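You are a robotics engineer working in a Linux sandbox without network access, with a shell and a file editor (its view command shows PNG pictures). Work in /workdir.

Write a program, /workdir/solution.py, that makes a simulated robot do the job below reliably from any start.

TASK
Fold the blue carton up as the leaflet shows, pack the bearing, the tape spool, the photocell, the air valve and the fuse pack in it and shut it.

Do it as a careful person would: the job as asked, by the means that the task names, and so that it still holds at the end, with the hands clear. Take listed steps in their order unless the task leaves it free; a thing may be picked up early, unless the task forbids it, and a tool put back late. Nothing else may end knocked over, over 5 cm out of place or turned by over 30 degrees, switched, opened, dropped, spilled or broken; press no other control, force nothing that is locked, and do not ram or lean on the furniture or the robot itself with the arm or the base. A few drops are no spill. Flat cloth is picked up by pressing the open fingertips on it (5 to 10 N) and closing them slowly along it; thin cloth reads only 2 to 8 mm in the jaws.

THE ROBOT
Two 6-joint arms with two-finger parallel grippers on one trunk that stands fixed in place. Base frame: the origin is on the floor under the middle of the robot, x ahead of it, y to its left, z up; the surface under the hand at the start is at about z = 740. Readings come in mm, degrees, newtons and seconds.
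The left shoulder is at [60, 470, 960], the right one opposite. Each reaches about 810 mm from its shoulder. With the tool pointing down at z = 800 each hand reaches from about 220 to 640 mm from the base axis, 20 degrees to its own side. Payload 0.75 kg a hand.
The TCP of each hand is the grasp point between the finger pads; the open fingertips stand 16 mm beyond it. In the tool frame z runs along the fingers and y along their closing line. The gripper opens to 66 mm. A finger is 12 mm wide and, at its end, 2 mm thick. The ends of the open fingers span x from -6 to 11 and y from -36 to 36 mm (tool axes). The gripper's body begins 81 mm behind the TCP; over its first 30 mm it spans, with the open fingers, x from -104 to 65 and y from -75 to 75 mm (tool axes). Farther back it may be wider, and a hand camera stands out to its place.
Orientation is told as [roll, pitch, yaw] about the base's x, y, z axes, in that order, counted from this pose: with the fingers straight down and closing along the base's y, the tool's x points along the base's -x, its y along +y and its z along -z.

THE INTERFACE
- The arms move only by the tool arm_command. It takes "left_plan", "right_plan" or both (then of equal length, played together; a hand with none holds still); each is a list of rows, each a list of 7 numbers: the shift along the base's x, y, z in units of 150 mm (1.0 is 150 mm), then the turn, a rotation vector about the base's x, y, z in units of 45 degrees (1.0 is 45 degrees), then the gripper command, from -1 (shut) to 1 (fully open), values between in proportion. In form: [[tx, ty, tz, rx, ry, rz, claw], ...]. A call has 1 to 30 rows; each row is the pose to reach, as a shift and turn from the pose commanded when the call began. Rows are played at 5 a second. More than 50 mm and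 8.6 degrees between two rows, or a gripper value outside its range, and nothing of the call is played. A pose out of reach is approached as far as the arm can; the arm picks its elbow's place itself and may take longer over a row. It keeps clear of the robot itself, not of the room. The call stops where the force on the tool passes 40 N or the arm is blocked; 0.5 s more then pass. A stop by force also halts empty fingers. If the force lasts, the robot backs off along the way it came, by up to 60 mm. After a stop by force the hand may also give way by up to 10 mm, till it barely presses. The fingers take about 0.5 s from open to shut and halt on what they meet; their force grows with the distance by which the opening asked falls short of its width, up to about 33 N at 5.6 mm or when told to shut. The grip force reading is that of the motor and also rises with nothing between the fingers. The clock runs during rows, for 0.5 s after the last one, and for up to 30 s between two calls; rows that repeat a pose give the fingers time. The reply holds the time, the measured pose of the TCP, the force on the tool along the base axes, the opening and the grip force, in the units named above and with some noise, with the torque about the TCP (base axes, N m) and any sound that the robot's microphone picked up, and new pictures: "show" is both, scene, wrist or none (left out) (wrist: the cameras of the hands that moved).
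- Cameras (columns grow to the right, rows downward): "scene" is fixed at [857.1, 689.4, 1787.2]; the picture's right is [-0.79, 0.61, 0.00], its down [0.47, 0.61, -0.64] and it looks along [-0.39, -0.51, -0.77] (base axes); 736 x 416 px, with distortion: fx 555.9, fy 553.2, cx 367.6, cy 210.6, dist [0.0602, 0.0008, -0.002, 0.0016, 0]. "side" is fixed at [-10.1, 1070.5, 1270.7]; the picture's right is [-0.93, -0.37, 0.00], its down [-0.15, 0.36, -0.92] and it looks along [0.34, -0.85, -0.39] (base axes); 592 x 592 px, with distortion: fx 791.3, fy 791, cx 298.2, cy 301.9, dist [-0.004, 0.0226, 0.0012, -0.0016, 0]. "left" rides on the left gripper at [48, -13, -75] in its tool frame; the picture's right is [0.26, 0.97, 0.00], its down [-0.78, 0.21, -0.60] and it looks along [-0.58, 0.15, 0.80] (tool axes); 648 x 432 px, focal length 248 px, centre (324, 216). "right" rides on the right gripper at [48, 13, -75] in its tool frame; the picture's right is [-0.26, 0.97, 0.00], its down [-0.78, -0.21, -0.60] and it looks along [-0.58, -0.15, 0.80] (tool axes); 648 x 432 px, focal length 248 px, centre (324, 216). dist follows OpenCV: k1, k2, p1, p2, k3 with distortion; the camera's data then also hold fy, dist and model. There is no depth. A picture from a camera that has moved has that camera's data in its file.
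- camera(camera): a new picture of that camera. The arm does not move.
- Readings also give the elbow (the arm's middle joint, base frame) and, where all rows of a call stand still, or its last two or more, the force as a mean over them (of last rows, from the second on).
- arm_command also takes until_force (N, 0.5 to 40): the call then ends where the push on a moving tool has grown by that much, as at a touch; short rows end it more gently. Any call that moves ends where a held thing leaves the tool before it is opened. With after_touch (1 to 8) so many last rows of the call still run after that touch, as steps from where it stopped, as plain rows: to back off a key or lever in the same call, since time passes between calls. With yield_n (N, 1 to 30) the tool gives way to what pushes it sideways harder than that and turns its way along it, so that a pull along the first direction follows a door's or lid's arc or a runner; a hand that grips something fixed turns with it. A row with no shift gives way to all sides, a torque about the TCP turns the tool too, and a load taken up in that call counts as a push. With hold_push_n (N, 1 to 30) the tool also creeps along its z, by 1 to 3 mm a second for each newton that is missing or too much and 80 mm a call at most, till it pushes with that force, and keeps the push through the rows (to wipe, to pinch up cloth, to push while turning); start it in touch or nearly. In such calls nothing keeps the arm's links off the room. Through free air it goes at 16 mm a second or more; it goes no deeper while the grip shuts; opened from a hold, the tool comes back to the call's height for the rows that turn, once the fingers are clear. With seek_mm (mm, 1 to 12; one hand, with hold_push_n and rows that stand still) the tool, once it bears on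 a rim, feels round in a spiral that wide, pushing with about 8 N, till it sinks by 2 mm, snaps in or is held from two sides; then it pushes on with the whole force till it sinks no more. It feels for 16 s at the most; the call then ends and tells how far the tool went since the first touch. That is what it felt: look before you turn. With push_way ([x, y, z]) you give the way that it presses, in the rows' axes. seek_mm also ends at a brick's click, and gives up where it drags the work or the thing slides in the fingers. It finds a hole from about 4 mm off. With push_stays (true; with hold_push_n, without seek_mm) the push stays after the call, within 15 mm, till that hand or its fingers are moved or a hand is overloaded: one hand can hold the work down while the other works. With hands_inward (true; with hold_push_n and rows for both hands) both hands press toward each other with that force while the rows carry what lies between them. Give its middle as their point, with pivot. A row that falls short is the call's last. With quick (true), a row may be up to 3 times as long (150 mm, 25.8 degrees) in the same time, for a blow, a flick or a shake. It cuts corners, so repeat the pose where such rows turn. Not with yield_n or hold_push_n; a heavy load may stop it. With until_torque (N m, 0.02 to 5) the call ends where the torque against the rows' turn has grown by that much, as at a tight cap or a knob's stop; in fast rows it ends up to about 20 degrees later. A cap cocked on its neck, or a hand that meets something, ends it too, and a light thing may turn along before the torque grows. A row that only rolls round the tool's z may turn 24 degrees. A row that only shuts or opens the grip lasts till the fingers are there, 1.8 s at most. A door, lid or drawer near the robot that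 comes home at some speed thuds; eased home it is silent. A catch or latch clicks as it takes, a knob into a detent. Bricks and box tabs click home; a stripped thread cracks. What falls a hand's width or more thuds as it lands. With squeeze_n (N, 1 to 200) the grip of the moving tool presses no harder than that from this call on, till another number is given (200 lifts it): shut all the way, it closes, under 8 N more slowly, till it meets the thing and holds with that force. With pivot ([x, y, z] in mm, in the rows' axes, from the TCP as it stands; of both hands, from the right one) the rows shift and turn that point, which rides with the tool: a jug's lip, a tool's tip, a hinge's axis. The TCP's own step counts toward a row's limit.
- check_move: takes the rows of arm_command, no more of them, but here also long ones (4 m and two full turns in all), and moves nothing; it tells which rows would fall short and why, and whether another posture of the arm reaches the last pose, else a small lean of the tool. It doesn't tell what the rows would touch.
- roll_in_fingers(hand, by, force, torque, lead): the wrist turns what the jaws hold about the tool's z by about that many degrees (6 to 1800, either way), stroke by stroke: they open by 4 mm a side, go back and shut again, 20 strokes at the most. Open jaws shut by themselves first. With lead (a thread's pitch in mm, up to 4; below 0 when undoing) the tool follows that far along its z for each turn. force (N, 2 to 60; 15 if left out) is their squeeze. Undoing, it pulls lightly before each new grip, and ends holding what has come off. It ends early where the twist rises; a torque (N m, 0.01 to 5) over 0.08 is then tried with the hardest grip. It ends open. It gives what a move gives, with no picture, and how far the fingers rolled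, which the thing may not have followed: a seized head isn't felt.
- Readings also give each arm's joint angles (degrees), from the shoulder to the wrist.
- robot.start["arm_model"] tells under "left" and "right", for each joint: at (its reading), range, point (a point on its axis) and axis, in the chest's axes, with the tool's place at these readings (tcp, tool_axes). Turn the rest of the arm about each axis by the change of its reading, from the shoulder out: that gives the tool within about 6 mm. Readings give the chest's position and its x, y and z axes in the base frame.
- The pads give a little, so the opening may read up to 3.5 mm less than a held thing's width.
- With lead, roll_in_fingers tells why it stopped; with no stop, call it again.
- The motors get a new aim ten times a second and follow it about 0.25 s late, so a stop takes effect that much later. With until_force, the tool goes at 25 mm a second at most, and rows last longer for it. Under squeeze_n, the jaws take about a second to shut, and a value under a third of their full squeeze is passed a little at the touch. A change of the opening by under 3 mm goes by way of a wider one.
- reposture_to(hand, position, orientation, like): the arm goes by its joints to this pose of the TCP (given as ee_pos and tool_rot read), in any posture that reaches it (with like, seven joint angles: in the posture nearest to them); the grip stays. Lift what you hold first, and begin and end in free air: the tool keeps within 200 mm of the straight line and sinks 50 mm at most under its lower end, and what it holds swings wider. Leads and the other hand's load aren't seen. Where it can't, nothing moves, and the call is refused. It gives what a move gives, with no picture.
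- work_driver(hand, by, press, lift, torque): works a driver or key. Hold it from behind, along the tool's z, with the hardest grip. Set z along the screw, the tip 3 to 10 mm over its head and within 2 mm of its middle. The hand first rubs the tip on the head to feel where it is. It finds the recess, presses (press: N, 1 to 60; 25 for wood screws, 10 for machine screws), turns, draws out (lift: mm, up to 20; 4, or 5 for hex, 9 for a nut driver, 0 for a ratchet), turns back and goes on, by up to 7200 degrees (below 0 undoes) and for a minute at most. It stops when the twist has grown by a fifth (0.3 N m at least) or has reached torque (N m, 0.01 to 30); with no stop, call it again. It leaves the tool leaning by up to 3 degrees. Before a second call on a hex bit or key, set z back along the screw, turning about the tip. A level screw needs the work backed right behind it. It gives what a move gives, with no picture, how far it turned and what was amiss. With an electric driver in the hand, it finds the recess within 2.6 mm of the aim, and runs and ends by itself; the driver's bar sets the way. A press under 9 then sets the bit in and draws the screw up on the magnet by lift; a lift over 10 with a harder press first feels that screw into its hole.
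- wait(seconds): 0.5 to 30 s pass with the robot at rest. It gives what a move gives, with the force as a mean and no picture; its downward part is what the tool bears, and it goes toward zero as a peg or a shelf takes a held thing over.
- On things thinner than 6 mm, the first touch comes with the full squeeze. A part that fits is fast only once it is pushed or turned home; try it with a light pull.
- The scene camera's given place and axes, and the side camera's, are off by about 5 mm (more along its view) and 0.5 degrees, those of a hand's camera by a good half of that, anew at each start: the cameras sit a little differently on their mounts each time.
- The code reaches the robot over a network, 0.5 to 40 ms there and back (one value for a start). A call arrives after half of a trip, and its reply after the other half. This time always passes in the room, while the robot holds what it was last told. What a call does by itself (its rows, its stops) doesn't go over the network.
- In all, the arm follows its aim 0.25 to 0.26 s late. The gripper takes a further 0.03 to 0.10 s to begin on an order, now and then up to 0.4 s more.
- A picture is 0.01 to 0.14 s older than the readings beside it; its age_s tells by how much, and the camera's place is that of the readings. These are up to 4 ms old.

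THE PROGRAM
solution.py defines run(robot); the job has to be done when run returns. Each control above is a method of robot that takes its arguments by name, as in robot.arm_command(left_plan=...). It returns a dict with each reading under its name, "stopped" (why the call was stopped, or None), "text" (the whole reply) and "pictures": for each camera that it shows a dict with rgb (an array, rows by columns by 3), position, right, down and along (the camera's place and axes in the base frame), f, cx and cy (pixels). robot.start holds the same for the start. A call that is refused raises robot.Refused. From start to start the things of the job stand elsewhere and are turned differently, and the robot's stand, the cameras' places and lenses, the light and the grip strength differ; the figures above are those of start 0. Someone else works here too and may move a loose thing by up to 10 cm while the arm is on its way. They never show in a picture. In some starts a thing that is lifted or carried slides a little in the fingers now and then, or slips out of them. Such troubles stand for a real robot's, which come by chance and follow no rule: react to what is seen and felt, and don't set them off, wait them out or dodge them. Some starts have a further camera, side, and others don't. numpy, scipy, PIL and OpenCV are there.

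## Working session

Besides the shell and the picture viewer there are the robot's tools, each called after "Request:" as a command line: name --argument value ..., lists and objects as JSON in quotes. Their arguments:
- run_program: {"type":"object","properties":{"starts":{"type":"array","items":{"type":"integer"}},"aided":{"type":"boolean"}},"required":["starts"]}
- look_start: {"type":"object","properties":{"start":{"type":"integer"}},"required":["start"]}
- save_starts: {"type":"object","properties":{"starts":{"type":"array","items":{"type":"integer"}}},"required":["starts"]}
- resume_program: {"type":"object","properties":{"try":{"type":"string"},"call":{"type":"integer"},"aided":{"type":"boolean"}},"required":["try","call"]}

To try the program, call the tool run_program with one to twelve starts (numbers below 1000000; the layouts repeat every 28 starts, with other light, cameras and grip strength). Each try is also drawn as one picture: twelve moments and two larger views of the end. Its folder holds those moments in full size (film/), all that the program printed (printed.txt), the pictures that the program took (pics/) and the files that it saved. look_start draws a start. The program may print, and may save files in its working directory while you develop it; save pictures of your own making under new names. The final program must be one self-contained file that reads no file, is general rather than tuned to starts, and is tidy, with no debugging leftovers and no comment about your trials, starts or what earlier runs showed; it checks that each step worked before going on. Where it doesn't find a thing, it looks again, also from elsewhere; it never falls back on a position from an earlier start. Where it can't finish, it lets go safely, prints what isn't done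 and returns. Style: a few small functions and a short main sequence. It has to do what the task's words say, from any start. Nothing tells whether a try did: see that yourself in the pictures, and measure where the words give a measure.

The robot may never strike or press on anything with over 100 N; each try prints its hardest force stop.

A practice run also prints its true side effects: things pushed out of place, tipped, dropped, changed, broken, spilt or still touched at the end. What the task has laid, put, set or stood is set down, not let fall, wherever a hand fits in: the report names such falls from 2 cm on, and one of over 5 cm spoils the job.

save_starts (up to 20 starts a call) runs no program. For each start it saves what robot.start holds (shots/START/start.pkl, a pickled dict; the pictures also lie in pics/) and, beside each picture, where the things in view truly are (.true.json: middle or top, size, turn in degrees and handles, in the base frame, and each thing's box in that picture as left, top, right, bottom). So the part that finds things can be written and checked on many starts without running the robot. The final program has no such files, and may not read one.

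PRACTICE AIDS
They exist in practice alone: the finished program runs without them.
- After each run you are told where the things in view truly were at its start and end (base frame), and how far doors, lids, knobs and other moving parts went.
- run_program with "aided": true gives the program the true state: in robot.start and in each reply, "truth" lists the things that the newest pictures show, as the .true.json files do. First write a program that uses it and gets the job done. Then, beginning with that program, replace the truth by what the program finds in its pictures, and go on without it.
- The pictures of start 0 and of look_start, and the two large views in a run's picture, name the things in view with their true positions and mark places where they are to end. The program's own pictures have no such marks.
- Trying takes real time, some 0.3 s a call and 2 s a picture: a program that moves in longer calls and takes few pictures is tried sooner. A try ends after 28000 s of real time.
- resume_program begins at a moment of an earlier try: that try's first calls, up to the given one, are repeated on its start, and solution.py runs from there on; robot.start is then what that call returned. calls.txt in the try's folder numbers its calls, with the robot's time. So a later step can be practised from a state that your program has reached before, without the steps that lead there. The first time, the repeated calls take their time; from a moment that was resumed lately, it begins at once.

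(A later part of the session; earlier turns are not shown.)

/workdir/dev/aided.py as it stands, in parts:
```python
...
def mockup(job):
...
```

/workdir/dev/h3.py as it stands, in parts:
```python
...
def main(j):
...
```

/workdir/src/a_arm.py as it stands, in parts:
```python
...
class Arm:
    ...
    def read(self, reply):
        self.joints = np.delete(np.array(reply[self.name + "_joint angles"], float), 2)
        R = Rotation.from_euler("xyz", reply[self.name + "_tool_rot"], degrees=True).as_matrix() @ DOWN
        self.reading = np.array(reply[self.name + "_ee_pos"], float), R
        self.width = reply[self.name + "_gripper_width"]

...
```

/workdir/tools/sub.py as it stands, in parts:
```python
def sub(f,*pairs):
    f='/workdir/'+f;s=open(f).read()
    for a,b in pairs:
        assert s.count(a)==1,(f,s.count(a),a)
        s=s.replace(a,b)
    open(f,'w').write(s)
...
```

```bash
cd /workdir && cat src/b_see.py src/b_things.py
```

```text
def grid(*axes):
    return np.stack(np.meshgrid(*axes, indexing="ij"), -1).astype(float)


def along(line, step):
    """Points spaced along a polyline, clear of its corners, and the direction at each."""
    pairs = [(a + unit(b - a) * s, unit(b - a)) for a, b in zip(line, line[1:])
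             for s in np.arange(step / 2, np.linalg.norm(b - a) - step / 3, step)]
    return np.array(pairs).transpose(1, 0, 2)


def sample(image, pixels):
    return map_coordinates(image, [pixels[..., 1], pixels[..., 0]], order=1, output=float)


class View:
    """A picture with its camera, and which of its pixels are carton blue, and which table or cut card."""

    def __init__(self, reply, arm=None):
        picture = reply["pictures"][arm.name if arm else "scene"]
        self.arm, self.joints = arm, arm and arm.joints
        self.position = np.array(picture["position"], float)
        self.axes = np.array([picture[key] for key in ("right", "down", "along")], float).T
        self.lens = np.array([[picture["f"], 0, picture["cx"]], [0, picture.get("fy", picture["f"]), picture["cy"]], Z])
        rgb = cv2.undistort(picture["rgb"], self.lens, np.array(picture.get("dist", np.zeros(5)), float))
        self.rgb = cv2.GaussianBlur(rgb.astype(np.float32), (0, 0), 0.7) + 8
        red, _, blue = self.rgb.transpose(2, 0, 1)
        self.tint, self.blue, self.warm = blue - red, blue > 1.45 * red, (red > 1.1 * blue) & (red > 85)

    def shades(self):
        """The colours as shares of the table's colour, with the carton painted out."""
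        table = np.median(self.rgb[self.warm], 0) if self.warm.any() else 160
        return np.where(self.blue[..., None], 0.85, self.rgb / table).astype(np.float32)

    def true(self):
        return self.arm.true_view(self, self.arm.error)

    def project(self, points):
        p = (points - self.position) @ self.axes @ self.lens.T
        return p[..., :2] / np.maximum(p[..., 2:], 1e-3)

    def rays(self, pixels):
        return np.insert(pixels, 2, 1, -1) @ np.linalg.inv(self.lens).T @ self.axes.T

    def lift(self, pixels, height):
        """The points, so high above the table, that these pixels show."""
        rays = self.rays(pixels)
        return self.position + rays * (TABLE + height - self.position[2]) / np.minimum(rays[..., 2:], -1e-3)

    def normals(self, points, tangents):
        return unit(self.project(points + tangents) - self.project(points)) @ [[0, -1], [1, 0]]

    def blue_ends(self, pixels, normals, reach):
        """How far along each normal the blue ends, and whether it does."""
        steps = np.arange(-reach - 2, reach + 3)
        line = pixels[:, None] + steps[:, None] * normals[:, None]
        tint, blue, warm = (sample(image, line) for image in (self.tint, self.blue, self.warm))
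        steps, drop = steps[2:-2], np.maximum(tint[:, 1:-3] - tint[:, 3:-1], 0.01)
        score = drop * (blue[:, :-4] > 0.5) * (warm[:, 4:] > 0.5) / (1 + 2 * abs(steps) / reach)
        drop = drop ** 2 * (abs(steps - steps[score.argmax(1), None]) <= 2)
        return drop @ steps / drop.sum(1), score.max(1) > 0


def camera_shift(view, other):
    """How far the hand's camera sits from its given place, by the outline of the open fingers."""
    p, R = view.arm.chain(view.joints)[2:]
    light = np.log(np.clip(np.maximum(view.rgb, other.rgb).max(2), 60, 130))
    finger = np.array([[-4.9, 33, -4], [-1.2, 33, 16.3], [8.4, 33, 16.3], [8.4, 34.9, 16.3], [13.2, 41.8, -4]])
    points, tangents = np.hstack([along(finger, 2), along(finger[::-1] * [1, -1, 1], 2)]) @ R.T
    across, best = view.normals(p + points, tangents), 0 * Z
    for step, width in ((1.2, 2.5), (0.2, 1)):
        def contrast(shifts):
            pixels = view.project(p + points - (shifts @ R.T)[:, None])
            return (sample(light, pixels + width * across) - sample(light, pixels - width * across)).sum(1)
        best = best_of(contrast, best + step * grid(*[range(-9, 10)] * 3))
    return best


def blank():
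    """The carton's panels: name, parent and outline in the flat blank. An outline begins and ends on its crease."""
    middle = [("base", "base", [[96.5, -81.6], [96.5, 81.6]]),
              ("front wall", "base", [[96.5, -81.6], [96.5, -129.6]]),
              ("wall top", "front wall", [[94.5, -129.6], [93.9, -136.3]]),
              ("inner wall", "wall top", [[93.9, -136.3], [91.1, -182.7], [71.6, -182.7], [69.1, -185.7],
                                          [38.5, -185.7], [36.1, -182.7]]),
              ("back wall", "base", [[96.5, 81.6], [96.5, 129.7]]),
              ("lid", "back wall", [[92, 129.7], [92, 282.9]]),
              ("flap", "lid", [[86.8, 282.9], [74.9, 322.4]])]
    panels = [(name, parent, half + [[-x, y] for x, y in half[::-1]]) for name, parent, half in middle]
    for where, sign in (("near", 1), ("far", -1)):
        panels += [(f"{where} {name}", parent, np.array(outline) * [sign, 1]) for name, parent, outline in (
            ("side", "base", [[96.5, -78.3], [144.7, -78.3], [144.7, 78.3], [96.5, 78.3]]),
            ("front ear", where + " side", [[100, -78.3], [100, -138], [133, -138], [142.8, -118], [142.8, -78.3]]),
            ("back ear", where + " side", [[100, 78.3], [100, 135], [132.3, 135], [142.5, 115], [142.5, 78.3]]),
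            ("wing", "lid", [[92, 136.7], [105.5, 142.2], [118, 156], [131.4, 180.6], [131.4, 261], [92, 276.5]]))]
    return [(name, parent, np.insert(np.array(outline, float), 2, 1.5, 1)) for name, parent, outline in panels]


class Carton:
    """The carton's shape in its own frame, and the edges that a camera sees of it."""

    def __init__(self):
        self.names, parents, self.outlines = zip(*blank())
        self.parents, self.angles = [self.names.index(name) for name in parents], np.zeros(len(parents))
        self.labels, self.hinges, rims = np.full((700, 700), -1, np.int16), [], []
        for i, outline in enumerate(self.outlines):
            cv2.fillPoly(self.labels, [np.round(outline[:, :2] + 350).astype(np.int32)], i)
            axis = unit(outline[0] - outline[-1])
            sense = np.sign(np.cross(axis, outline.mean(0) - outline[0])[2])
            self.hinges.append(axis * sense)
            points, tangents = along(np.vstack([outline, outline[:1]]), 4)
            rims.append((np.full(len(points), i), points, tangents * sense))
        self.owner, self.points, self.tangents = map(np.concatenate, zip(*rims))
        self.cut = self.panel_at(self.points + 2 * np.cross(self.tangents, Z)) < 0

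    def __getitem__(self, name):
        return self.angles[self.names.index(name)]

    def __setitem__(self, name, angle):
        self.angles[self.names.index(name)] = angle

    def panel_at(self, points):
        column, row = np.clip(np.round(points[..., :2] + 350), 0, 699).astype(int).T
        return self.labels[row, column].T

    def family(self, names):
        """Which panels are these or hang on them, apart from the ears, which bend easily."""
        family = np.isin(self.names, names)
        for i, parent in enumerate(self.parents):
            family[i] |= family[parent] and not self.names[i].endswith(" ear")
        return family

    def frames(self, angles):
        R, t = np.tile(np.eye(3), (len(angles), 1, 1)), np.zeros((len(angles), 3))
        for i, (parent, outline) in enumerate(zip(self.parents[1:], self.outlines[1:]), 1):
            R[i] = R[parent] @ turn(self.hinges[i] * angles[i])
            t[i] = t[parent] + (R[parent] - R[i]) @ outline[0]
        return R, t

    def bent(self, points, owner, angles):
        R, t = self.frames(angles)
        return np.einsum("nab,nb->na", R[owner], points) + t[owner]

    def top(self):
        points = self.bent(self.points, self.owner, self.angles)
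        return points[points[:, 2].argmax()] * [0, 1, 1]

    def hits(self, eye, rays):
        """For each panel and ray, at what multiple of the ray they meet."""
        depths = []
        for i, (R, t) in enumerate(zip(*self.frames(self.angles))):
            start, ways = (eye - t) @ R, rays @ R
            depth = (1.5 - start[2]) / (ways[:, 2] + 1e-9)
            depths.append(np.where((depth > 0) & (self.panel_at(start + depth[:, None] * ways) == i), depth, np.inf))
        return np.array(depths)

    def edges(self, view, chosen=slice(None)):
        """Where the blue should end in a view: points of the flat blank, their panels, pixels and outward normals."""
        owner = self.owner[chosen]
        R, t = (frame[owner] for frame in self.frames(self.angles))
        eye = np.einsum("na,nab->nb", view.position - t, R) - self.points[chosen]
        flat = self.points[chosen] + 1.5 * np.sign(eye) * Z
        points = self.bent(flat, owner, self.angles)
        pixels = view.project(points)
        normals = view.normals(points, np.einsum("nab,nb->na", R, self.tangents[chosen]))
        normals *= -np.sign(eye[:, 2:] * np.linalg.det(view.axes))
        cut = self.cut[chosen] & ((unit(eye) * np.cross(self.tangents[chosen], Z)).sum(1) > 0.3)
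        free = np.isinf(self.hits(view.position, view.rays(pixels + 4 * normals)).min(0))
        seen = (cut | free) & (self.hits(view.position, points - view.position).min(0) > 0.98)
        return flat[seen], owner[seen], pixels[seen], normals[seen]

    def agreement(self, view, chosen=slice(None)):
        """How many points of the edges the picture bears out, less those that it contradicts."""
        _, _, pixels, normals = self.edges(view, chosen)
        off, found = view.blue_ends(pixels, normals, 8)
        line = pixels[:, None] + np.arange(-8, 9)[:, None] * normals[:, None]
        plain = np.maximum(sample(view.blue, line).min(1), sample(view.warm, line).min(1))
        return (found / (1 + (off / 6) ** 2) - plain).sum()

    def measure(self, views, ranges):
        """Set the creases named to those of their angles that agree best with the views."""
        chosen = self.family(list(ranges))[self.owner]
        creases = [self.names.index(name) for name in ranges]
        before, trials, scores = self.angles[creases], grid(*ranges.values()).reshape(-1, len(ranges)), []
        for trial in trials:
            self.angles[creases] = trial
            scores.append(sum(self.agreement(view, chosen) for view in views) - abs(trial - before).sum() / 50)
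        self.angles[creases] = trials[np.argmax(scores)]


def posed(points, poses):
    """The points of a thing on the table, for each of its poses (x, y, yaw)."""
    flat = (points[:, 0] + 1j * points[:, 1]) * np.exp(1j * np.radians(poses[:, 2:])) + poses[:, :1] + 1j * poses[:, 1:2]
    return np.stack([flat.real, flat.imag, 0 * flat.real + TABLE + points[:, 2]], -1)


def best_of(score, trials):
    trials = trials.reshape(-1, 3)
    return trials[np.concatenate([score(part) for part in np.array_split(trials, len(trials) // 3000 + 1)]).argmax()]


def find_carton(carton, views):
    """The pose at which the carton, folded as it is, has the most blue inside its cut edges and table outside."""
    rim = np.flatnonzero(carton.cut)[::5]
    points = np.vstack([carton.bent(carton.points[rim] + out * np.cross(carton.tangents[rim], Z), carton.owner[rim],
                                    carton.angles) for out in (-12, 12)])

    def score(poses):
        blue = sum(sample(view.blue - 1.0 * view.warm, view.project(posed(points, poses))) for view in views)
        return blue @ np.repeat([1, -1], len(rim))
    rough = [best_of(score, grid(range(270, 560, 16), range(-290, 300, 16), range(yaw - 84, yaw + 85, 8))) for yaw in (0, 180)]
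    fine = np.array([best_of(score, pose + grid(range(-16, 17, 4), range(-20, 21, 4), range(-6, 7, 2))) for pose in rough])
    carton.dbg = score(fine), len(points)  # dev
    return best_of(score, fine)


def carton_frame(pose):
    """Origin and axes of the carton's frame: X toward the robot, Y toward the lid, Z up from the table."""
    R = turn(Z * pose[2])
    return np.array([*pose[:2], TABLE]), R * [-np.sign(R[0, 0]), 1, 1]


class Tracker(Rig):
    """Keeps one estimate of the arms' errors and the carton's pose and creases, corrected by each picture."""

    def __init__(self, robot):
        super().__init__(robot)
        self.carton, self.watched = Carton(), []
        arm = [1, 1, 1, 2.5, 2.5, 2.5, 5, 5, 3, .5, .5, 2, 2, .5, .4, .8, .3, .3, .3]
        self.doubt = np.diag(np.r_[arm, arm, np.full(18, 0.05)] ** 2)
        self.place([400, 0, 180])

    def place(self, pose, wobble=0 * Z):
        self.pose = np.array(pose, float)
        origin, self.axes = carton_frame(self.pose)
        self.origin = origin - wobble
        self.front, self.back = self.arms if self.axes[1, 1] < 0 else self.arms[::-1]

    def state(self):
        return np.r_[self.arms[0].error, self.arms[1].error, self.pose, self.carton.angles, np.zeros(6)]

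    def placed(self, view, state):
        """A hand's view in the carton's frame."""
        origin, axes = carton_frame(state[38:41])
        view = view.arm.true_view(view, state[19 * self.arms.index(view.arm):][:19], state[56:])
        view.position, view.axes = (view.position - origin) @ axes, axes.T @ view.axes
        return view

    def measure(self, views):
        for ranges in self.watched:
            self.carton.measure([self.placed(view, self.state()) for view in views], ranges)

    def fit(self, view, moved):
        """Fit the estimate to a view, if that shows the carton, which may have moved so far."""
        carton, x, x0 = copy.copy(self.carton), self.state(), self.state()
        creases = 6 * np.isin(carton.names, sum(map(list, self.watched), [])) + (abs(carton.angles) > 5)
        doubt = np.diag(np.r_[np.zeros(38), moved, moved, moved / 3, creases, [0.8] * 3, [0.2] * 3] ** 2)
        doubt[:56, :56] += self.doubt
        prior = np.linalg.inv(doubt)
        for reach in (40, 30, 20, 14, 9, 6, 4, 4)[0 if doubt.diagonal()[[4, 23, 40]].max() > 2 else 2:]:
            flat, owner, pixels, normals = carton.edges(self.placed(view, x))
            off, found = view.blue_ends(pixels, normals, reach)
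            if found.sum() < 15:
                self.stats = int(found.sum()), 0, x[56:]  # dev
                return False
            J = approx_fprime(x, lambda x: (self.placed(view, x).project(carton.bent(flat, owner, x[41:56]))
                                            * normals).sum(1), 1e-4)
            weighed = J.T * found / (1 + (4 * off / reach) ** 2) / (0.7 + reach / 4) ** 2
            x = x + np.linalg.solve(prior + weighed @ J, weighed @ off - prior @ (x - x0))
            carton.angles = x[41:56]
        self.stats = int(found.sum()), round(carton.agreement(self.placed(view, x))), x[56:]  # dev
        if carton.agreement(self.placed(view, x)) < 0.5 * found.sum():
            return False
        self.arms[0].error, self.arms[1].error, self.carton.angles = x[:19], x[19:38], x[41:56]
        self.doubt = np.linalg.inv(prior + weighed @ J)[:56, :56]
        self.place(x[38:41], x[56:59])
        return True


def hues(shades):
    """Colours on a scale on which hue counts for more than brightness."""
    light = np.log(shades)
    return cv2.GaussianBlur((3 * light - 2.4 * light.mean(2, keepdims=True)).astype(np.float32), (0, 0), 0.6)


def likeness(image, stencil):
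    """At each place, the mean of how well the pattern and how well the colours match."""
    misfit = cv2.matchTemplate(image, stencil, cv2.TM_SQDIFF) / (stencil ** 2).sum()
    return (cv2.matchTemplate(image, stencil, cv2.TM_CCOEFF_NORMED) + 1 - misfit) / 2


class Part:
    """A part to pack. Its top is told by patches: x, radius or half sizes, and colour in percent of the table's."""

    def __init__(self, name, size, slot, *patches):
        self.name, self.slot, self.patches = name, np.array(slot, float), patches
        self.length, self.width, self.height = size
        self.round, self.place, self.yaw = self.length == self.width, None, 0

    def stencil(self, yaw, step):
        n = int((self.length / 2 + 9) / step)
        x, y = np.moveaxis(step * grid(*[range(-n, n + 1)] * 2) @ turn(Z * yaw)[:2, :2], 2, 0)
        colours = np.full((*x.shape, 3), 85.0)
        for middle, half, colour in self.patches:
            if np.isscalar(half):
                colours[np.hypot(x - middle, y) < half] = colour
            else:
                colours[(abs(x - middle) < half[0]) & (abs(y) < half[1])] = colour
        return hues(colours / 100)

    def match(self, view, middle, half, step, yaws):
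        """Score, place and yaw of what is most like the part about the middle. A steep view scores more."""
        places = grid(*(m + np.arange(-h, h, step) for m, h in zip(middle, half)), [TABLE])[:, :, 0]
        pixels = view.project(places + self.height * Z).astype(np.float32)
        top = hues(cv2.remap(view.shades, pixels, None, cv2.INTER_LINEAR, borderValue=(0.9, 0.9, 0.9)))
        scores = np.dstack([likeness(top, self.stencil(yaw, step)) for yaw in (yaws[:1] if self.round else yaws)])
        (i, j, k), n = np.unravel_index(scores.argmax(), scores.shape), (len(top) - len(scores)) // 2
        place = places[i + n, j + n]
        return scores.max() * (0.6 + 0.4 * unit(view.position - place)[2]), place, yaws[k]

    def find(self, views):
        """Whether the views show the part. If so, its place and yaw are noted."""
        found = []
        for view in views:
            middle, half = (view.position, (260, 260)) if view.arm else ((490, 0), (340, 660))
            found.append((*self.match(view, middle, half, 3, range(0, 360, 20)), view))
        _, place, yaw, view = max(found, key=lambda match: match[0])
        score, place, yaw = self.match(view, place, (60, 60), 1, range(yaw - 16, yaw + 17, 2))
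        self.score = score  # dev
        if score > 0.45:
            self.place, self.yaw = place, yaw
        return score > 0.45


def parts():
    steel, black, brass = (85, 88, 100), (33, 35, 42), (120, 105, 65)
    return [Part("bearing", (47, 47, 18), (8, -29, 90),
                 (0, 23.5, steel), (0, 18.5, (40, 44, 54)), (0, 13, steel), (0, 9, (28, 28, 28))),
            Part("tape spool", (54, 54, 18), (-52, -29, 90), (0, 27, (100, 34, 37)), (0, 12, (50, 50, 56))),
            Part("photocell", (72, 32, 19), (60, -27, 90),
                 (30, (6, 4), steel), (0, (24, 16), (122, 108, 28)), (0, (17, 7), (50, 52, 58))),
            Part("air valve", (78, 26, 21), (-38, 38, 0), (-14, (25, 13), (100, 106, 126)), (25, (14, 11), black),
                 (-26, 6.5, brass), (-26, 4, black), (-4, 6.5, brass), (-4, 4, black)),
            Part("fuse pack", (60, 40, 19), (44, 38, 0), (0, (30, 20), (38, 69, 50)))]
```

```bash
cd /workdir && cat src/d_pack.py; echo ------; cat dev/aided.py dev/all.py dev/h3.py; echo -----; cat mk.sh sm.sh lg.sh out.sh mockall.sh
```

```text
class Packer(Hands):
    """Finds the things, and moves the parts."""

    def __init__(self, robot):
        super().__init__(robot)
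        self.parts, self.lost = parts(), True

    def look_round(self):
        """Views of the table from several places of both hands."""
        views, extra = [], self.carton.top()[2] / 2
        for arm in self.arms:
            self.repose(arm, np.array([390, 220 * arm.side, TABLE + 260]))
        for p, lean, facing in (([400, 230, 250], 0 * X, X), ([500, 290, 230], 12 * X, X),
                                ([370, 290, 230], -18 * X, X), ([420, 200, 170 + extra], -8 * X - 20 * Y, -Y),
                                ([350, 150, 160 + extra], 10 * X + 10 * Y, X - Y)):
            for arm in self.arms:
                mirror = np.array([1, arm.side, 1])
                self.use(arm, DOWN)
                arm.fly(p * mirror + TABLE * Z, tool_axes(lean * mirror, facing * mirror), OPEN)
                arm.to()
            reply = self.play(free=True, show="wrist")
            views += [View(reply, arm) for arm in self.arms]
        return views

    def survey(self):
        """Find the carton and the parts afresh."""
        views = self.look_round()
        scene = View(self.robot.camera(camera="scene"))
        for view, other in zip(views[:2], views[2:]):
            if not view.arm.error.any():
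                view.arm.error[13:16] = camera_shift(view, other)
        self.place(find_carton(self.carton, [scene] + [view.true() for view in views[4:8]]))
        self.doubt[38:41, 38:41] += np.diag([15, 15, 3]) ** 2
        self.measure(views)
        if sum(self.fit(view, 0) for view in views) < 3:
            raise Failed("the carton is not to be seen")
        for part in self.parts:
            part.find([scene] + [view.true() for view in views])
        self.lost = False

    def let_go(self):
        """Set down what a hand still holds, and lift both hands clear."""
        self.lost = True
        for arm in self.arms:
            arm.halt()
        for arm in self.arms:
            with contextlib.suppress(Failed, self.robot.Refused):
                if arm.gap == 0 and 15 < arm.width < OPEN - 3:
                    arm.by(Z * (TABLE + 4 - arm.aim()[0][2]))
                    self.play(until_force=12)
            with contextlib.suppress(Failed, self.robot.Refused):
                arm.to(gap=min(OPEN, arm.width + 10), rows=2)
                self.rise(arm, 120)
                self.play()
            arm.halt()

    def arm_for(self, place):
        return self.arms[int(place[1] < 0)]

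    def outward(self, place):
        return (place - self.arm_for(place).shoulder) * [1, 1, 0]

    def lean_for(self, place):
        """How the fingers must lean to reach a place on the table."""
        out = self.outward(place)
        return unit(out) * np.interp(np.linalg.norm(out), [580, 640, 675, 725], [0, 15, 26, 46])

    def spot(self, part):
        """Bring a hand over the part, wherever that lies by now, and return that arm."""
        for _ in range(4):
            if part.place is None:
                break
            arm, place, lean = self.arm_for(part.place), part.place, self.lean_for(part.place)
            facing = unit(self.outward(place))
            if not part.round:
                facing = arc(X, Y, part.yaw) * np.sign(arc(X, Y, part.yaw) @ facing)
            R = tool_axes(lean, facing)
            self.hover(arm, self.local(place - 70 * R[:, 2]), R)
            if not part.find([self.view(arm).true()]):
                break
            askew = 0 if part.round else abs(np.cross(facing, arc(X, Y, part.yaw))[2])
            if np.linalg.norm(part.place - place) < 8 and askew < 0.08:
                return arm
        raise Failed(f"the {part.name} is not to be seen")

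    def pick(self, arm, part, R):
        gap = min(OPEN, part.width + 18)
        low = 3.5 + abs(R[2, 1]) * gap / 2
        self.use(arm, R)
        arm.to(part.place + (low + 24) * Z, R, gap)
        arm.to(part.place + low * Z, step=10)
        arm.to()
        arm.to(gap=0, rows=3)
        self.play()
        if arm.width < 12:
            raise Failed(f"the fingers missed the {part.name}")
        return low

    def put(self, arm, part, p, R):
        """Carry the part low, set it down at p and see where it lies."""
        self.hover(arm, p + 45 * Z, R, 0, bow=0)
        self.play()
        if arm.width < 12:
            raise Failed(f"the {part.name} has slipped out")
        p = p + (arm.aim()[0] - arm.tip()) * [1, 1, 0] @ self.axes
        self.move(arm, p + 12 * Z)
        self.move(arm, p, rows=2)
        self.play()
        arm.to(gap=min(OPEN, arm.width + 8))
        arm.to(rows=2)
        arm.to(self.at(p) - 75 * R[:, 2], step=15)
        arm.to(gap=OPEN, rows=2)
        if not part.find([self.view(arm).true()]):
            raise Failed(f"the {part.name} is not where it was put")

    def work_pose(self, forward=0):
        """Where both hands reach the carton, or so much toward its front from there."""
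        return np.array([398, self.front.side * (10 + forward), 180 * round(self.pose[2] / 180)])

    def room(self, places):
        """How far places are from the blank on its way to the work pose, and from the fingers that work there."""
        card = np.insert(np.argwhere(self.carton.labels.T >= 0)[::50] - 350, 2, 0, 1)
        way = posed(card, np.linspace(self.pose, self.work_pose(), 6))
        return np.min([KDTree(points).query(places)[0] - 5 * i for i, points in enumerate(way)], 0)

    def set_aside(self, arm, part):
        """Move the part under this hand to the nearest free place that is easy to reach."""
        places = grid(range(330, 510, 15), arm.side * np.arange(250, 480, 15), [TABLE]).reshape(-1, 3)
        cost = np.linalg.norm(places - part.place, axis=1) + 2000 * (self.room(places) < part.length / 2 + 15)
        for other in self.parts:
            if other is not part:
                cost += 20 * np.maximum(0, 100 - np.linalg.norm(places - other.place, axis=1))
        low = self.pick(arm, part, arm.aim()[1])
        swing = turn(-1.5 * arm.side * np.linalg.norm(self.lean_for(part.place)) * Z)
        self.put(arm, part, self.local(places[cost.argmin()] + low * Z), swing @ arm.aim()[1])

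    def clear_room(self):
        for part in self.parts:
            if part.place is None:
                raise Failed(f"the {part.name} is not to be seen")
        for part in self.parts:
            if self.room(part.place) < part.length / 2:
                self.set_aside(self.spot(part), part)

    def packed(self, part):
        return (abs(self.local(part.place))[:2] < [83, 63]).all()

    def pack(self, part):
        self.park(self.other(self.arm_for(part.place)))
        arm = self.spot(part)
        if np.linalg.norm(self.lean_for(part.place)) > 3:
            self.set_aside(arm, part)
            arm = self.spot(part)
        lean, facing = 20 * (arm is self.back), -arm.aim()[1][:, 0] * [1, 1, 0]
        sense = 1 if np.linalg.norm(self.outward(part.place)) > 440 else -1
        self.pick(arm, part, tool_axes(sense * lean * facing, facing))
        x, y, yaw = part.slot
        facing = arc(-X, self.inward(arm), yaw)
        self.put(arm, part, np.array([x, 4 + y * self.front.side, 6.5]), self.tool(lean * facing, sense * facing))
        if not self.packed(part):
            raise Failed(f"the {part.name} lies outside")
------

I = lambda v: ','.join(f'{x:.0f}' for x in v)
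short = lambda n: ''.join(w[0] for w in n.split())
def tname(n): return 'blue carton '+n.replace('wing','lid wing').replace('flap','lid flap')
class DevJob(Job):
    step = 0
    def peek(s): s.play(show='none' if s.robot.mock else 'wrist')
    def true_angle(s, n):
        a, b = ('right', 'left') if s.front.side > 0 else ('left', 'right')
        return s.robot.T.get(tname(n.replace('near', a).replace('far', b)), {}).get('now', np.nan)
    def fit(s, view, moved):
        if s.robot.mock: return True
        ok = super().fit(view, moved); t = s.robot.T.get('blue carton')
        e = I(np.r_[s.pose[:2]-t['centre'][:2], wrap(s.pose[2]-t['yaw'])]) if t else ''
        print(s.robot.n, 'FIT' if moved else 'fit', view.arm.name[0], 'ok' if ok else 'BAD', s.stats[:2], 'pose', I(s.pose), 'err', e, 'wob', I(s.stats[2][:3]), *(f'{short(n)} {s.carton[n]:.0f}/{s.true_angle(n):.0f}' for r in s.watched for n in r))
        return ok
_find = Part.find
def mockup(job):
    g = run.__globals__; T = job.robot.T
    class V:
        def __init__(s, r, arm=None): s.arm = arm
        def true(s): return s
    def find(p, views):
        if p.place is None: p.place, p.yaw = np.r_[T[p.name]['centre'][:2], TABLE], T[p.name]['yaw']
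        elif (f := sys._getframe(1)).f_code.co_name == 'put': p.place = np.r_[job.at(f.f_locals['p'])[:2], TABLE]
        return True
    def measure(s, views):
        for n in s.watched[0] if s.watched else ():
            if 'ear' not in n and s.carton[n] < 14: s.carton[n] += 7 if len(s.watched[0]) < 3 else 3
    import geo; x, y, a = geo.flatpose(T); a = np.degrees(a)
    g.update(View=V, camera_shift=lambda *a: 0*Z, find_carton=lambda *k: np.array([x, y, (a+90) % 360-90])); Part.find = find; Tracker.measure = measure
    def boom(s): raise SystemExit('FAILED '+str([(f.name,f.lineno) for f in traceback.extract_tb(sys.exc_info()[2])])+str(sys.exc_info()[1]))
    Packer.let_go = boom
def logfind(job):
    def find(p, *a):
        ok = _find(p, *a); t = job.robot.T.get(p.name)
        print(job.robot.n, 'FIND', p.name, ok, f'{p.score:.2f}', *((I(p.place[:2]), *(('err', I((p.place-t['centre'])[:2]), 'yaw', I([wrap(2*(p.yaw-t['yaw']))/2*(not p.round)]), 'z', t['foot_top_z'], t['tilt']) if t else ())) if ok else ()))
        return ok
    Part.find = find
def go(j, last=99, first=None):
    (mockup if j.robot.mock else logfind)(j)
    for j.step, (name, step) in list(enumerate(j.steps()))[j.step if first is None else first:last+1]:
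        print(j.robot.n, 'STEP', j.step, name, j.robot.last['clock'])
        if not attempt(j, name, step): return print('GAVE UP')
    print('DONE')
TRIES = 3
def main(j): go(j)
def trial(j, arm, out, width, edge, R, down=3, bite=15):
    j.use(arm, R, out); j.move(arm, edge + 8 * out + 22 * Z, R=R)
    j.move(arm, edge + 8 * out, step=10); j.move(arm, push=-8 * Z, rows=2); j.play()
    edge = edge.copy(); edge[2] = j.local(arm.tip())[2]
    j.shove(arm, edge, -down * Z - bite * out, rows=5); j.shove(arm, edge, -1 * Z - bite * out, rows=2); j.play()
    slack = j.local(arm.tip()) - edge; o = [I(slack)]
    def go(angle, b): j.shove(arm, edge + slack + width * (arc(out, Z, angle) - out), 220 / width * min(1, angle / 13) * arc(Z, -out, angle) - b * arc(out, Z, angle))
    for angle in (0, 4, 8, 12): go(angle, bite)
    for b in (bite, 12, 10, 8, 6, 4):
        go(16, b); j.play(); e = (arm.tip() - arm.aim()[0]) @ j.axes
        if e @ out < -8: break
        z = e
    else: b = 0
    j.shove(arm, edge + 22 * Z, 0 * Z, rows=2)
    return 'slack', o[0], 'slip at', b, I(z) if b < bite else ''
def main(j):
    arm = j.back; j.robot.verbose = False; j.watched = []
    j.move(j.front, push=-19 * Z); j.play()
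    for along_ in (22, 0, 40):
        for lean in (8, 4, 16):
            j.hover(arm, 151*X+10*Y+72*Z, j.side_tool(arm, X), out=X); j.look(arm, 4)
            for yaw in (-10, 0, 10):
                R = turn(yaw * Z) @ j.tool(-lean * X - along_ * Y, -Y)
                print('T', along_, lean, yaw, *trial(j, arm, X, 48.2, np.array([144.7, -5, 1.]), R))
-----
cd /workdir; if [ -n "$2" ]; then python3 tools/st.py $2 $3 > dev/state.py; echo "RESUME = 1" >> dev/state.py; else echo "RESUME = 0" > dev/state.py; fi
cat src/*.py dev/aided.py dev/state.py dev/$1.py dev/harness.py > solution.py; python3 tools/mock.py ${S:-3} 2>&1 | grep -v '\^^\|^Trace' | tail -14 | cut -c1-170
cd /workdir; for d in runs/$1_*; do echo "== $d"; grep "STEP\|^Could\|GAVE\|DONE\|Error\|^clock" $d/out.txt | awk '/STEP/{printf "%s@%s ",$3,$1;next}{print substr($0,1,130)}'; done; date
cd /workdir; grep -v " fit \|look_round\|so far\|FIND" runs/$1_start$2/out.txt | awk -v a=${3:-0} -v b=${4:-9999} '{if ($1+0>0) n=$1+0; if (n>=a && n<=b) print}' | cut -c1-${5:-150} | sed 's/-0\([, ]\)/0\1/g'
cd /workdir; R=$(ls -d runs/* | tail -1); echo $R; cat $R/out.txt | cut -c1-200 | tail -${1:-60}; date
cd /workdir; seq 0 27 | xargs -P2 -I{} sh -c 'python3 tools/mock.py {} 2>&1 | sed "s/^/{} /" > tmp/mock{}.txt'; cat tmp/mock*.txt | python3 -c "
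import sys,re,collections
D=collections.defaultdict(list)
for l in sys.stdin:
    n,r=l.strip().split(' ',1);m=re.match(r'(ok) \d+ calls (.*) s|(.*?) (\(\d+, .*)',r.strip())
    k,v=(m[1] or m[3],m[2] or m[4]) if m and 'FAILED' not in r else (r,'');D[k].append((v,n))
for k,v in D.items():
    G=collections.defaultdict(list)
    for a,n in v: G[a].append(n)
    print(k[:200],*(a.replace(' ','')+':'+(','.join(n) if len(n)<8 else f'x{len(n)}') for a,n in sorted(G.items())[:8]))
"
```

```bash
cd /workdir && cat dev/harness.py; cat tools/sub.py; cat tools/pv.py; ls tools dev runs
```

```text
import pickle, builtins, sys, base64, zlib, traceback
np.set_printoptions(precision=1, suppress=True, linewidth=200)
def print(*a): builtins.print(*a, file=open('out.txt', 'a'))
class Spy:
    def __init__(s, robot):
        s.r = robot; s.start = robot.start; s.Refused = robot.Refused; s.n = 0; s.log = [dict(tag='start', r=robot.start, last=robot.start, n=-1)]; s.said = {}; s.job = None; s.last = robot.start
        s.mock = type(robot).__name__ == 'Mock'; s.T = {t['name']: t for t in robot.start.get('truth', [])}; s.verbose = True
    def call(s, name, kw):
        r = getattr(s.r, name)(**kw); s.n += 1; f = sys._getframe(2)
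        while f.f_code.co_name in ('play', 'view', 'look', 'peek', '<lambda>', '<listcomp>'): f = f.f_back
        tag = f.f_code.co_name; j = s.job
        if name != 'camera': s.last = r
        for t in r.get('truth', []) or []: s.T[t['name']] = t
        s.log.append(dict(tag=tag, r=r, last=s.last, n=s.n, kw=kw, state=pickle.dumps(s.state())))
        o = []
        for t in r.get('truth', []) if r['pictures'] else []:
            k = ''.join(w[0] for w in t['name'][12:].split())
            if 'now' in t and abs(t['now']-s.said.get(k, 0)) > 1.2: s.said[k] = t['now']; o.append(f"{k}={t['now']:.0f}")
            if t['name'] == 'blue carton' and s.said.get(k) != (v := [int(x) for x in t['centre']+[t['yaw'], t['tilt']]]): s.said[k] = v; o.append(str(v))
        for a in j.arms if s.verbose else ():
            if a.name+'_plan' in kw:
                a.read(r); C = j.axes.T; I = lambda v: ','.join(f'{x:.0f}' for x in v)
                o.insert(0, f"{a.name[0]} {I(C@(a.tip()-j.origin))} e {I(C@(a.tip()-a.aim()[0])) if not a.rows else ''} F {I(C@r[a.name+'_ft_force'])} w{a.width:.0f}/{r[a.name+'_gripper_force']:.0f}")
        if o: print(s.n, tag, *o)
        for l in r['text'].split('\n') if name != 'camera' else ():
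            if not l.startswith(('clock','left_','right_','chest','stops so far','left joints allow','right joints allow')): print(s.n, '   !!', l[:250])
        return r
    def state(s):
        d = {k: v for k, v in s.job.__dict__.items() if k not in ('robot', 'arms', 'front', 'back', 'carton', 'parts')}
        return dict(parts=[(p.place, p.yaw) for p in s.job.parts], job=d, angles=s.job.carton.angles, arms=[a.__dict__ for a in s.job.arms], n=s.n, said=s.said, T=s.T)
    def restore(s):
        d = pickle.loads(zlib.decompress(base64.b64decode(STATE))); s.n, s.said, s.T = d['n'], d['said'], d['T']; s.job.__dict__.update(d['job']); s.job.carton.angles = d['angles']; s.job.place(s.job.pose)
        for p, e in zip(s.job.parts, d['parts']): p.place, p.yaw = e
        for a, e in zip(s.job.arms, d['arms']):
            a.__dict__.update(e); a.rows = []
            if s.mock:
                Q = a.inverse(*a.sent); s.r.q[a.name] = Q[np.abs(Q-a.q).sum(1).argmin()]; s.r.g[a.name] = a.gap; s.r.n = s.n
            else: a.read(s.start)
    def arm_command(s, **kw): return s.call('arm_command', kw)
    def reposture_to(s, **kw): return s.call('reposture_to', kw)
    def camera(s, **kw): return s.call('camera', kw)
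    def wait(s, **kw): return s.call('wait', kw)
def run(robot):
    spy = Spy(robot); spy.job = job = DevJob(spy)
    if RESUME: spy.restore()
    if spy.mock: STIFFNESS[:] *= 1000
    try: main(job)
    except Exception:
        print(traceback.format_exc()[-900:])
        if spy.mock: raise
    finally:
        print('clock', spy.last['clock']); pickle.dump(spy.log, open('log.pkl', 'wb'))
def sub(f,*pairs):
    f='/workdir/'+f;s=open(f).read()
    for a,b in pairs:
        assert s.count(a)==1,(f,s.count(a),a)
        s=s.replace(a,b)
    open(f,'w').write(s)
def func(f,name,new):
    import re
    f='/workdir/'+f;s=open(f).read();m=re.search(r'^( *)def '+name+r'\(.*\n(?:\1 .*\n|\n(?=\1 ))*',s,re.M);assert m,name
    open(f,'w').write(s[:m.start()]+new.lstrip('\n')+s[m.end():])
import sys,glob,pickle,os,numpy as np,cv2
if os.path.exists('/workdir/tmp/m.png'): os.remove('/workdir/tmp/m.png')
d=sorted(glob.glob(f"/workdir/runs/{os.environ.get('R','')}*"))[-1];L={e['n']:e for e in pickle.load(open(d+'/log.pkl','rb'))}
cols,sc,crop=int(sys.argv[1]),float(sys.argv[2]),sys.argv[3];T=[]
for a in sys.argv[4:]:
    n,*c=a.split(':');P=L[int(n)]['r']['pictures']
    for k in c or P:
        im=P[k]['rgb'][...,::-1]
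        if crop!='-': x0,y0,x1,y1=map(int,crop.split(','));im=im[y0:y1,x0:x1]
        im=cv2.resize(im,None,fx=sc,fy=sc,interpolation=cv2.INTER_AREA if sc<1 else cv2.INTER_CUBIC);cv2.putText(im,f"{n} {k} {L[int(n)]['tag']}",(4,14),0,.45,(0,255,255));T.append(im)
h=max(t.shape[0] for t in T);w=max(t.shape[1] for t in T);M=np.zeros((h*-(-len(T)//cols),w*cols,3),np.uint8)
for i,t in enumerate(T): M[i//cols*h:,i%cols*w:][:t.shape[0],:t.shape[1]]=t
cv2.imwrite('/workdir/tmp/m.png',M)
dev:
aided.py
all.py
base.py
bot.py
e1.py
e10.py
e11.py
e12.py
e13.py
e2.py
e3.py
e4.py
e5.py
e6.py
e7.py
e8.py
e9.py
f1.py
f2.py
f3.py
f4.py
f5.py
f6.py
f7.py
f8.py
f9.py
g1.py
h1.py
h2.py
h3.py
harness.py
head3.py
kin.py
old_job.py
state.py
tail.py

runs:
003_start0
004_start15
004_start3
005_start3
006_start3
007_start3
008_start3
009_start3
010_start3
011_start3
012_start3
013_start3
014_start3
015_start3
016_start3
017_start3
018_start3
019_start3
020_start3
021_start3
022_start3
023_start3
024_start3
025_start3
026_start3
027_start3
028_start3
029_start3
030_start3
031_start3
032_start3
033_start3
034_start3
035_start3
036_start3
037_start3
038_start3
039_start3
040_start3
041_start3
042_start3
043_start3
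044_start3
045_start3
046_start3
047_start1
047_start15
047_start18
047_start23
047_start24
047_start26
047_start3
047_start4
047_start8
047_start9
048_start0
048_start20
048_start23
048_start3
049_start20
050_start0
050_start20
050_start3
050_start8
051_start3

tools:
ba.py
calfit.py
carve.py
errm.py
frc.py
geo.py
jdump.py
jfit.py
lib.py
lip.py
mock.py
mont.py
nl.py
pv.py
st.py
sub.py
trk.py
```

```bash
cd /workdir && cat dev/old_job.py | head -220
```

```text
BITE = 15
class Job(Rig):
    """The work on the carton, in its frame: X toward the robot, Y toward the lid, Z up from the table."""

    def place(self, x, y, yaw):
        R = turn(Z * yaw)
        self.origin, self.yaw = np.array([x, y, TABLE]), yaw
        self.axes = R * [-np.sign(R[0, 0]), 1, 1]
        self.front, self.back = self.arms if R[1, 1] < 0 else self.arms[::-1]

    def at(self, p):
        return self.origin + self.axes @ p

    def tool(self, lean, facing):
        """Tool axes with the fingers leaning so many degrees toward X and Y, and the hand's back facing that way."""
        z = self.axes @ unit(np.tan(np.radians(lean)) - Z)
        y = unit(np.cross(self.axes @ facing, z))
        return np.stack([np.cross(y, z), y, z], 1)

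    def use(self, arm, R, out=0 * Z):
        """Work with the lower corner of the fingertip on the side toward out, or of both."""
        arm.point = TIP + X * np.clip(-40 * R[2, 0], -5.5, 5.5)
        arm.finger = np.sign(R[:, 1] @ self.axes @ out)

    def move(self, arm, p=None, push=None, **more):
        arm.to(None if p is None else self.at(p), push=None if push is None else self.axes @ push, **more)

    def rise(self, arm, height=80):
        arm.to(push=0 * Z)
        arm.by(Z * max(0, TABLE + height - arm.aim()[0][2]))

    def hover(self, arm, p, R, gap, out=0 * Z):
        self.use(arm, R, out)
        detour = min(1, np.linalg.norm((self.at(p) - arm.aim()[0])[:2]) / 150 + np.linalg.norm(turn_of(R @ arm.aim()[1].T)) / 90)
        arm.fly(self.at(p), R, gap, detour * (50 * arm.side * Y + 40 * Z))
        self.play(free=True)

    def hold(self, arm, p, lean, facing, force=20):
        """Press the card down on the table with shut fingers."""
        self.hover(arm, p + 70 * Z, self.tool(lean, facing), 0)
        self.move(arm, p + 12 * Z)
        self.move(arm, p + 4 * Z, rows=2)
        self.move(arm, push=-force * Z, rows=2)
        self.play()

    def drag(self, x, y, yaw):
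        spots = {self.front: -40 * Y, self.back: 200 * Y}
        for arm, p in spots.items():
            facing = unit(-0.8 * X - np.sign(p[1]) * Y)
            R = self.tool(10 * facing, facing)
            self.use(arm, R)
            arm.fly(self.at(p + 40 * Z), R, 20)
        self.play(free=True)
        for arm, p in spots.items():
            self.move(arm, p + 4.5 * Z, step=10)
            self.move(arm, push=-12 * Z, rows=2)
        self.play()
        spots = {arm: self.local(arm.tip()) for arm in spots}
        for arm in spots:
            arm.to(arm.tip(), push=-5 * Z)
        self.place(x, y, yaw)
        for _ in range(3):
            for arm, p in spots.items():
                arm.by((self.at(p) - arm.tip()) * [1, 1, 0], step=10, rows=2)
            self.play()
        for arm in spots:
            arm.to(arm.tip(), rows=2)
            self.rise(arm)
        self.play()

    def local(self, p):
        return self.axes.T @ (p - self.origin)

    def shove(self, arm, p, push, rows=1, **more):
        """Move with a push on the card, which the other hand, holding it, meets."""
        self.move(arm, p, push, rows=rows, **more)
        holder = self.arms[arm is self.arms[0]]
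        self.move(holder, push=push * [-0.5, -0.5, 0] + holder.push * Z, rows=max(1, len(arm.rows) - len(holder.rows)))

    def fold(self, arm, hinge, out, width, R, top, press=0, torque=220):
        """Fold a panel up with one fingertip, which bites on its cut edge and then rolls round it."""
        edge = hinge + width * out + Z
        self.hover(arm, edge + 6 * out + 30 * Z, R, OPEN, out)
        self.move(arm, edge + 6 * out, step=10)
        self.move(arm, push=-8 * Z, rows=2)
        self.play()
        edge[2] = self.local(arm.tip())[2]
        self.shove(arm, edge, -3 * Z - BITE * out, rows=5)
        self.shove(arm, edge, -1 * Z - BITE * out, rows=2)
        self.play()
        slack = self.local(arm.tip()) - edge

        def tip(angle):
            return (edge + slack * max(0, 1 - angle / 90) + width * (arc(out, Z, angle) - out)
                    + np.interp(angle, [50, 90], [0, 1]) * (1.5 * arc(out, Z, angle - 90) - 4 * arc(out, Z, angle)))
        for angle in [*range(0, 24, 4), *np.linspace(24, top, (top - 24) // 7 + 1)]:
            turning = torque / width * min(1, angle / 13) + np.interp(angle, [130, 150, 165], [0, 0.7 * press, press])
            biting = np.interp(angle, [45, 85, 110], [BITE, -2, 0])
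            self.shove(arm, tip(angle), turning * arc(Z, -out, min(angle, 155)) - biting * arc(out, Z, angle),
                       gap=np.interp(angle, [50, 100], [OPEN, 30]))
        self.peek()
        self.shove(arm, tip(0.8 * top), -biting / 2 * arc(out, Z, top))
        for angle in np.linspace(0.65 * top, 0.5 * top, 2):
            self.shove(arm, tip(angle), 0 * Z)
        self.move(arm, tip(0.5 * top) + 10 * out + (30 * Z if top > 90 else 0))
        self.peek()

    def erect(self, arm, out):
        self.hover(arm, 135 * out - 30 * Y + 70 * Z, self.side_tool(arm, out), OPEN, out)
        self.move(arm, 135 * out - 30 * Y + 34 * Z)
        self.move(arm, 98 * out - 30 * Y + 36 * Z, -2 * out, step=10)
        self.peek()
        self.move(arm, 120 * out - 30 * Y + 40 * Z, 0 * Z)
        self.rise(arm)
        self.peek()

    def side_tool(self, arm, out):
        toward = Y if arm is self.front else -Y
        return self.tool(-8 * out + (22 if out[0] > 0 else 40) * toward, toward)

    def ear(self, arm, out, start, top=170):
        end = -Y if arm is self.front else Y

        def tip(angle):
            return 97 * out + 78.3 * end + 46 * arc(end, -out, angle) + 3 * arc(out, end, angle) + 11 * Z
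        self.hover(arm, tip(start - 22) + 60 * Z, self.side_tool(arm, out), OPEN, out)
        self.move(arm, tip(start - 22))
        for i, angle in enumerate(np.linspace(start - 22, top, 24)):
            self.move(arm, tip(angle), 1.5 * arc(-out, -end, angle), gap=np.interp(angle, [90, 130], [OPEN, 20]))
        self.peek()
        for angle in np.linspace(top, 75, 6):
            self.move(arm, tip(angle), 0 * Z)
        self.rise(arm)
        self.peek()

    def park(self, arm):
        self.rise(arm, 100)
        toward = Y if arm is self.front else -Y
        self.hover(arm, 130 * Z - 190 * toward, self.tool(10 * toward, toward), OPEN)

    def roll(self, arm):
        def tip(wall, roll):
            inner = wall + roll
            return (-81.6 * Y + 2.5 * Z + 48 * arc(-Y, Z, wall) + 6.7 * arc(-Y, Z, wall + roll / 2) + 46.4 * arc(-Y, Z, inner)
                    + np.interp(inner, [100, 220], [5, 1.5]) * arc(-Y, Z, inner - 90) - 11 * arc(-Y, Z, max(inner, 85)))
        self.pry(arm, -81.6 * Y, -Y, 101.1, self.tool(12 * Y - 10 * X, -X), 45, 16, 310)
        self.shove(arm, -200 * Y + 45 * Z, 0 * Z)
        self.play()
        self.hover(arm, tip(15, 0) - 12 * Y, self.tool(22 * Y - 10 * X, -X), 0, Y)
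        for wall, roll in np.linspace((15, 0), (80, 20), 9):
            self.shove(arm, tip(wall, roll), 3 * arc(Z, Y, wall + roll) - np.interp(wall, [30, 60], [8, 0]) * arc(-Y, Z, wall), rows=3 if wall == 15 else 1)
        self.peek()
        for roll in range(30, 181, 10):
            wall = np.interp(roll, [20, 60, 180], [80, 87, 90])
            p = tip(wall, roll)
            self.shove(arm, p, 8 * arc(Z, Y, min(180, wall + roll + 25)) * (roll < 165),
                       R=self.tool(np.interp(roll, [30, 130], [22, 0]) * Y - 10 * X, -X), gap=p[1] + 83 + (180 - roll) / 15)
            if roll in (60, 90, 120, 140, 160, 180): self.peek()
        self.shove(arm, None, 0 * Z, gap=0, rows=2)
        self.peek()
        self.use(arm, arm.aim()[1])
        arm.to(gap=40, rows=3)
        self.peek()
        self.rise(arm)
        self.peek()

    def lid_tip(self, wall, lid, depth=18):
        return (81.6 * Y + 2.5 * Z + 48.1 * arc(Y, Z, wall) + 154 * arc(Y, Z, wall + lid) + 1.5 * arc(Y, Z, wall + lid - 90)
                - depth * arc(Y, Z, max(wall + lid, 48)))
```

View /workdir/start0/pics/000_scene.png

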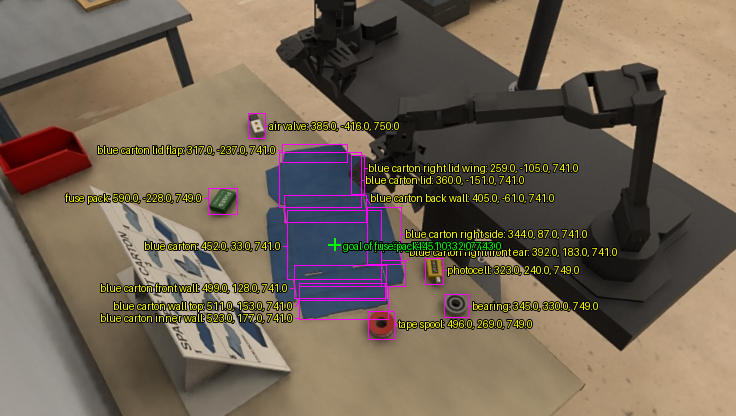

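```bash
cd /workdir && python3 - <<'E'
exec(open('tools/sub.py').read())
sub('dev/h3.py',("def main(j):\n","def main(j):\n    if j.robot.mock: mockup(j)\n"))
E
sh mk.sh h3 050_start3 23
```

```text
ok 249 calls 271 s
  trial right platform (0, 4)
  trial hands (0, (4, 4))
   hands (11, (4, 3))
  trial right jump/q3 (35, 110)
```

Request:
resume_program --try "050_start3" --call 23 --aided true

```text
start 3: the program ran to its end; ended at 76 s after 7 calls; force stops 1, the hardest at 40 N; side effects: none; picture: runs/052_start3/film.png
truly, at the start (base frame, mm): blue carton middle [396.0, 20.0, 741.0], turned 173.0 degrees; bearing middle [374.0, 360.0, 749.0], turned -137.0 degrees; blue carton inside top [396.0, 19.0, 743.0], turned 173.0 degrees; tape spool middle [529.0, 282.0, 749.0], turned 66.0 degrees; photocell middle [266.0, 235.0, 749.0], turned -103.0 degrees; air valve middle [468.0, -368.0, 750.0], turned -5.0 degrees; fuse pack middle [299.0, -407.0, 749.0], turned -82.0 degrees; blue carton right front ear middle [291.0, 142.0, 741.0], turned to -0.0 degrees (shut 90.0, open 0.0); blue carton front wall middle [410.0, 125.0, 741.0], turned to -0.0 degrees (shut 90.0, open 0.0); blue carton wall top middle [414.0, 152.0, 741.0], turned to -0.0 degrees (shut 90.0, open 0.0); blue carton inner wall middle [417.0, 179.0, 741.0], turned to 0.0 degrees (shut 90.0, open 0.0); blue carton right side middle [277.0, 36.0, 741.0], turned to 0.0 degrees (shut 90.0, open 0.0); blue carton right lid wing middle [260.0, -173.0, 741.0], turned to 0.0 degrees (shut 90.0, open 0.0); blue carton lid middle [370.0, -184.0, 741.0], turned to 0.0 degrees (shut 90.0, open 0.0); blue carton back wall middle [383.0, -85.0, 741.0], turned to -0.0 degrees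 (shut 90.0, open 0.0); blue carton right back ear middle [263.0, -68.0, 741.0], turned to 0.0 degrees (shut 90.0, open 0.0)
truly, at the end (base frame, mm): blue carton middle [396.0, -1.0, 741.0], turned -180.0 degrees; bearing middle [374.0, 360.0, 749.0], turned -137.0 degrees; blue carton inside top [396.0, -3.0, 743.0], turned -180.0 degrees; tape spool middle [529.0, 282.0, 749.0], turned 66.0 degrees; photocell middle [266.0, 235.0, 749.0], turned -103.0 degrees; air valve middle [472.0, -403.0, 750.0], turned -3.0 degrees; fuse pack middle [299.0, -407.0, 749.0], turned -82.0 degrees; blue carton right side middle [275.0, -1.0, 742.0], turned to 0.1 degrees (shut 90.0, open 0.0); blue carton front wall middle [395.0, 105.0, 742.0], turned to 0.0 degrees (shut 90.0, open 0.0); blue carton right front ear middle [275.0, 106.0, 742.0], turned to 0.1 degrees (shut 90.0, open 0.0); blue carton left side middle [517.0, 0.0, 742.0], turned to 0.3 degrees (shut 90.0, open 0.0); blue carton right back ear middle [276.0, -107.0, 742.0], turned to 0.6 degrees (shut 90.0, open 0.0); blue carton wall top middle [395.0, 132.0, 742.0], turned to -0.0 degrees (shut 90.0, open 0.0); blue carton back wall middle [396.0, -107.0, 742.0], turned to 0.0 degrees (shut 90.0, open 0.0); blue carton inner wall middle [395.0, 159.0, 742.0], turned to -0.0 degrees (shut 90.0, open 0.0); blue carton left front ear middle [516.0, 107.0, 742.0], turned to 0.1 degrees (shut 90.0, open 0.0)
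truly, parts that move: blue carton right front ear turns from 90 (shut) to 0 (open) degrees: -0 at the start, -0 to 0.1 on the way, 0.1 at the end; blue carton front wall turns from 90 (shut) to 0 (open) degrees: -0 at the start, -0 to -0 on the way, 0 at the end; blue carton wall top turns from 90 (shut) to 0 (open) degrees: -0 at the start, -0 to -0 on the way, -0 at the end; blue carton inner wall turns from 90 (shut) to 0 (open) degrees: 0 at the start, 0 to 0 on the way, -0 at the end; blue carton right side turns from 90 (shut) to 0 (open) degrees: 0 at the start, 0 to 0.1 on the way, 0.1 at the end; blue carton right lid wing turns from 90 (shut) to 0 (open) degrees: 0 at the start, 0 to 0.2 on the way, 0.2 at the end; blue carton lid turns from 90 (shut) to 0 (open) degrees: 0 at the start, 0 to 0 on the way, 0 at the end; blue carton back wall turns from 90 (shut) to 0 (open) degrees: -0 at the start, -0 to -0 on the way, 0 at the end
```

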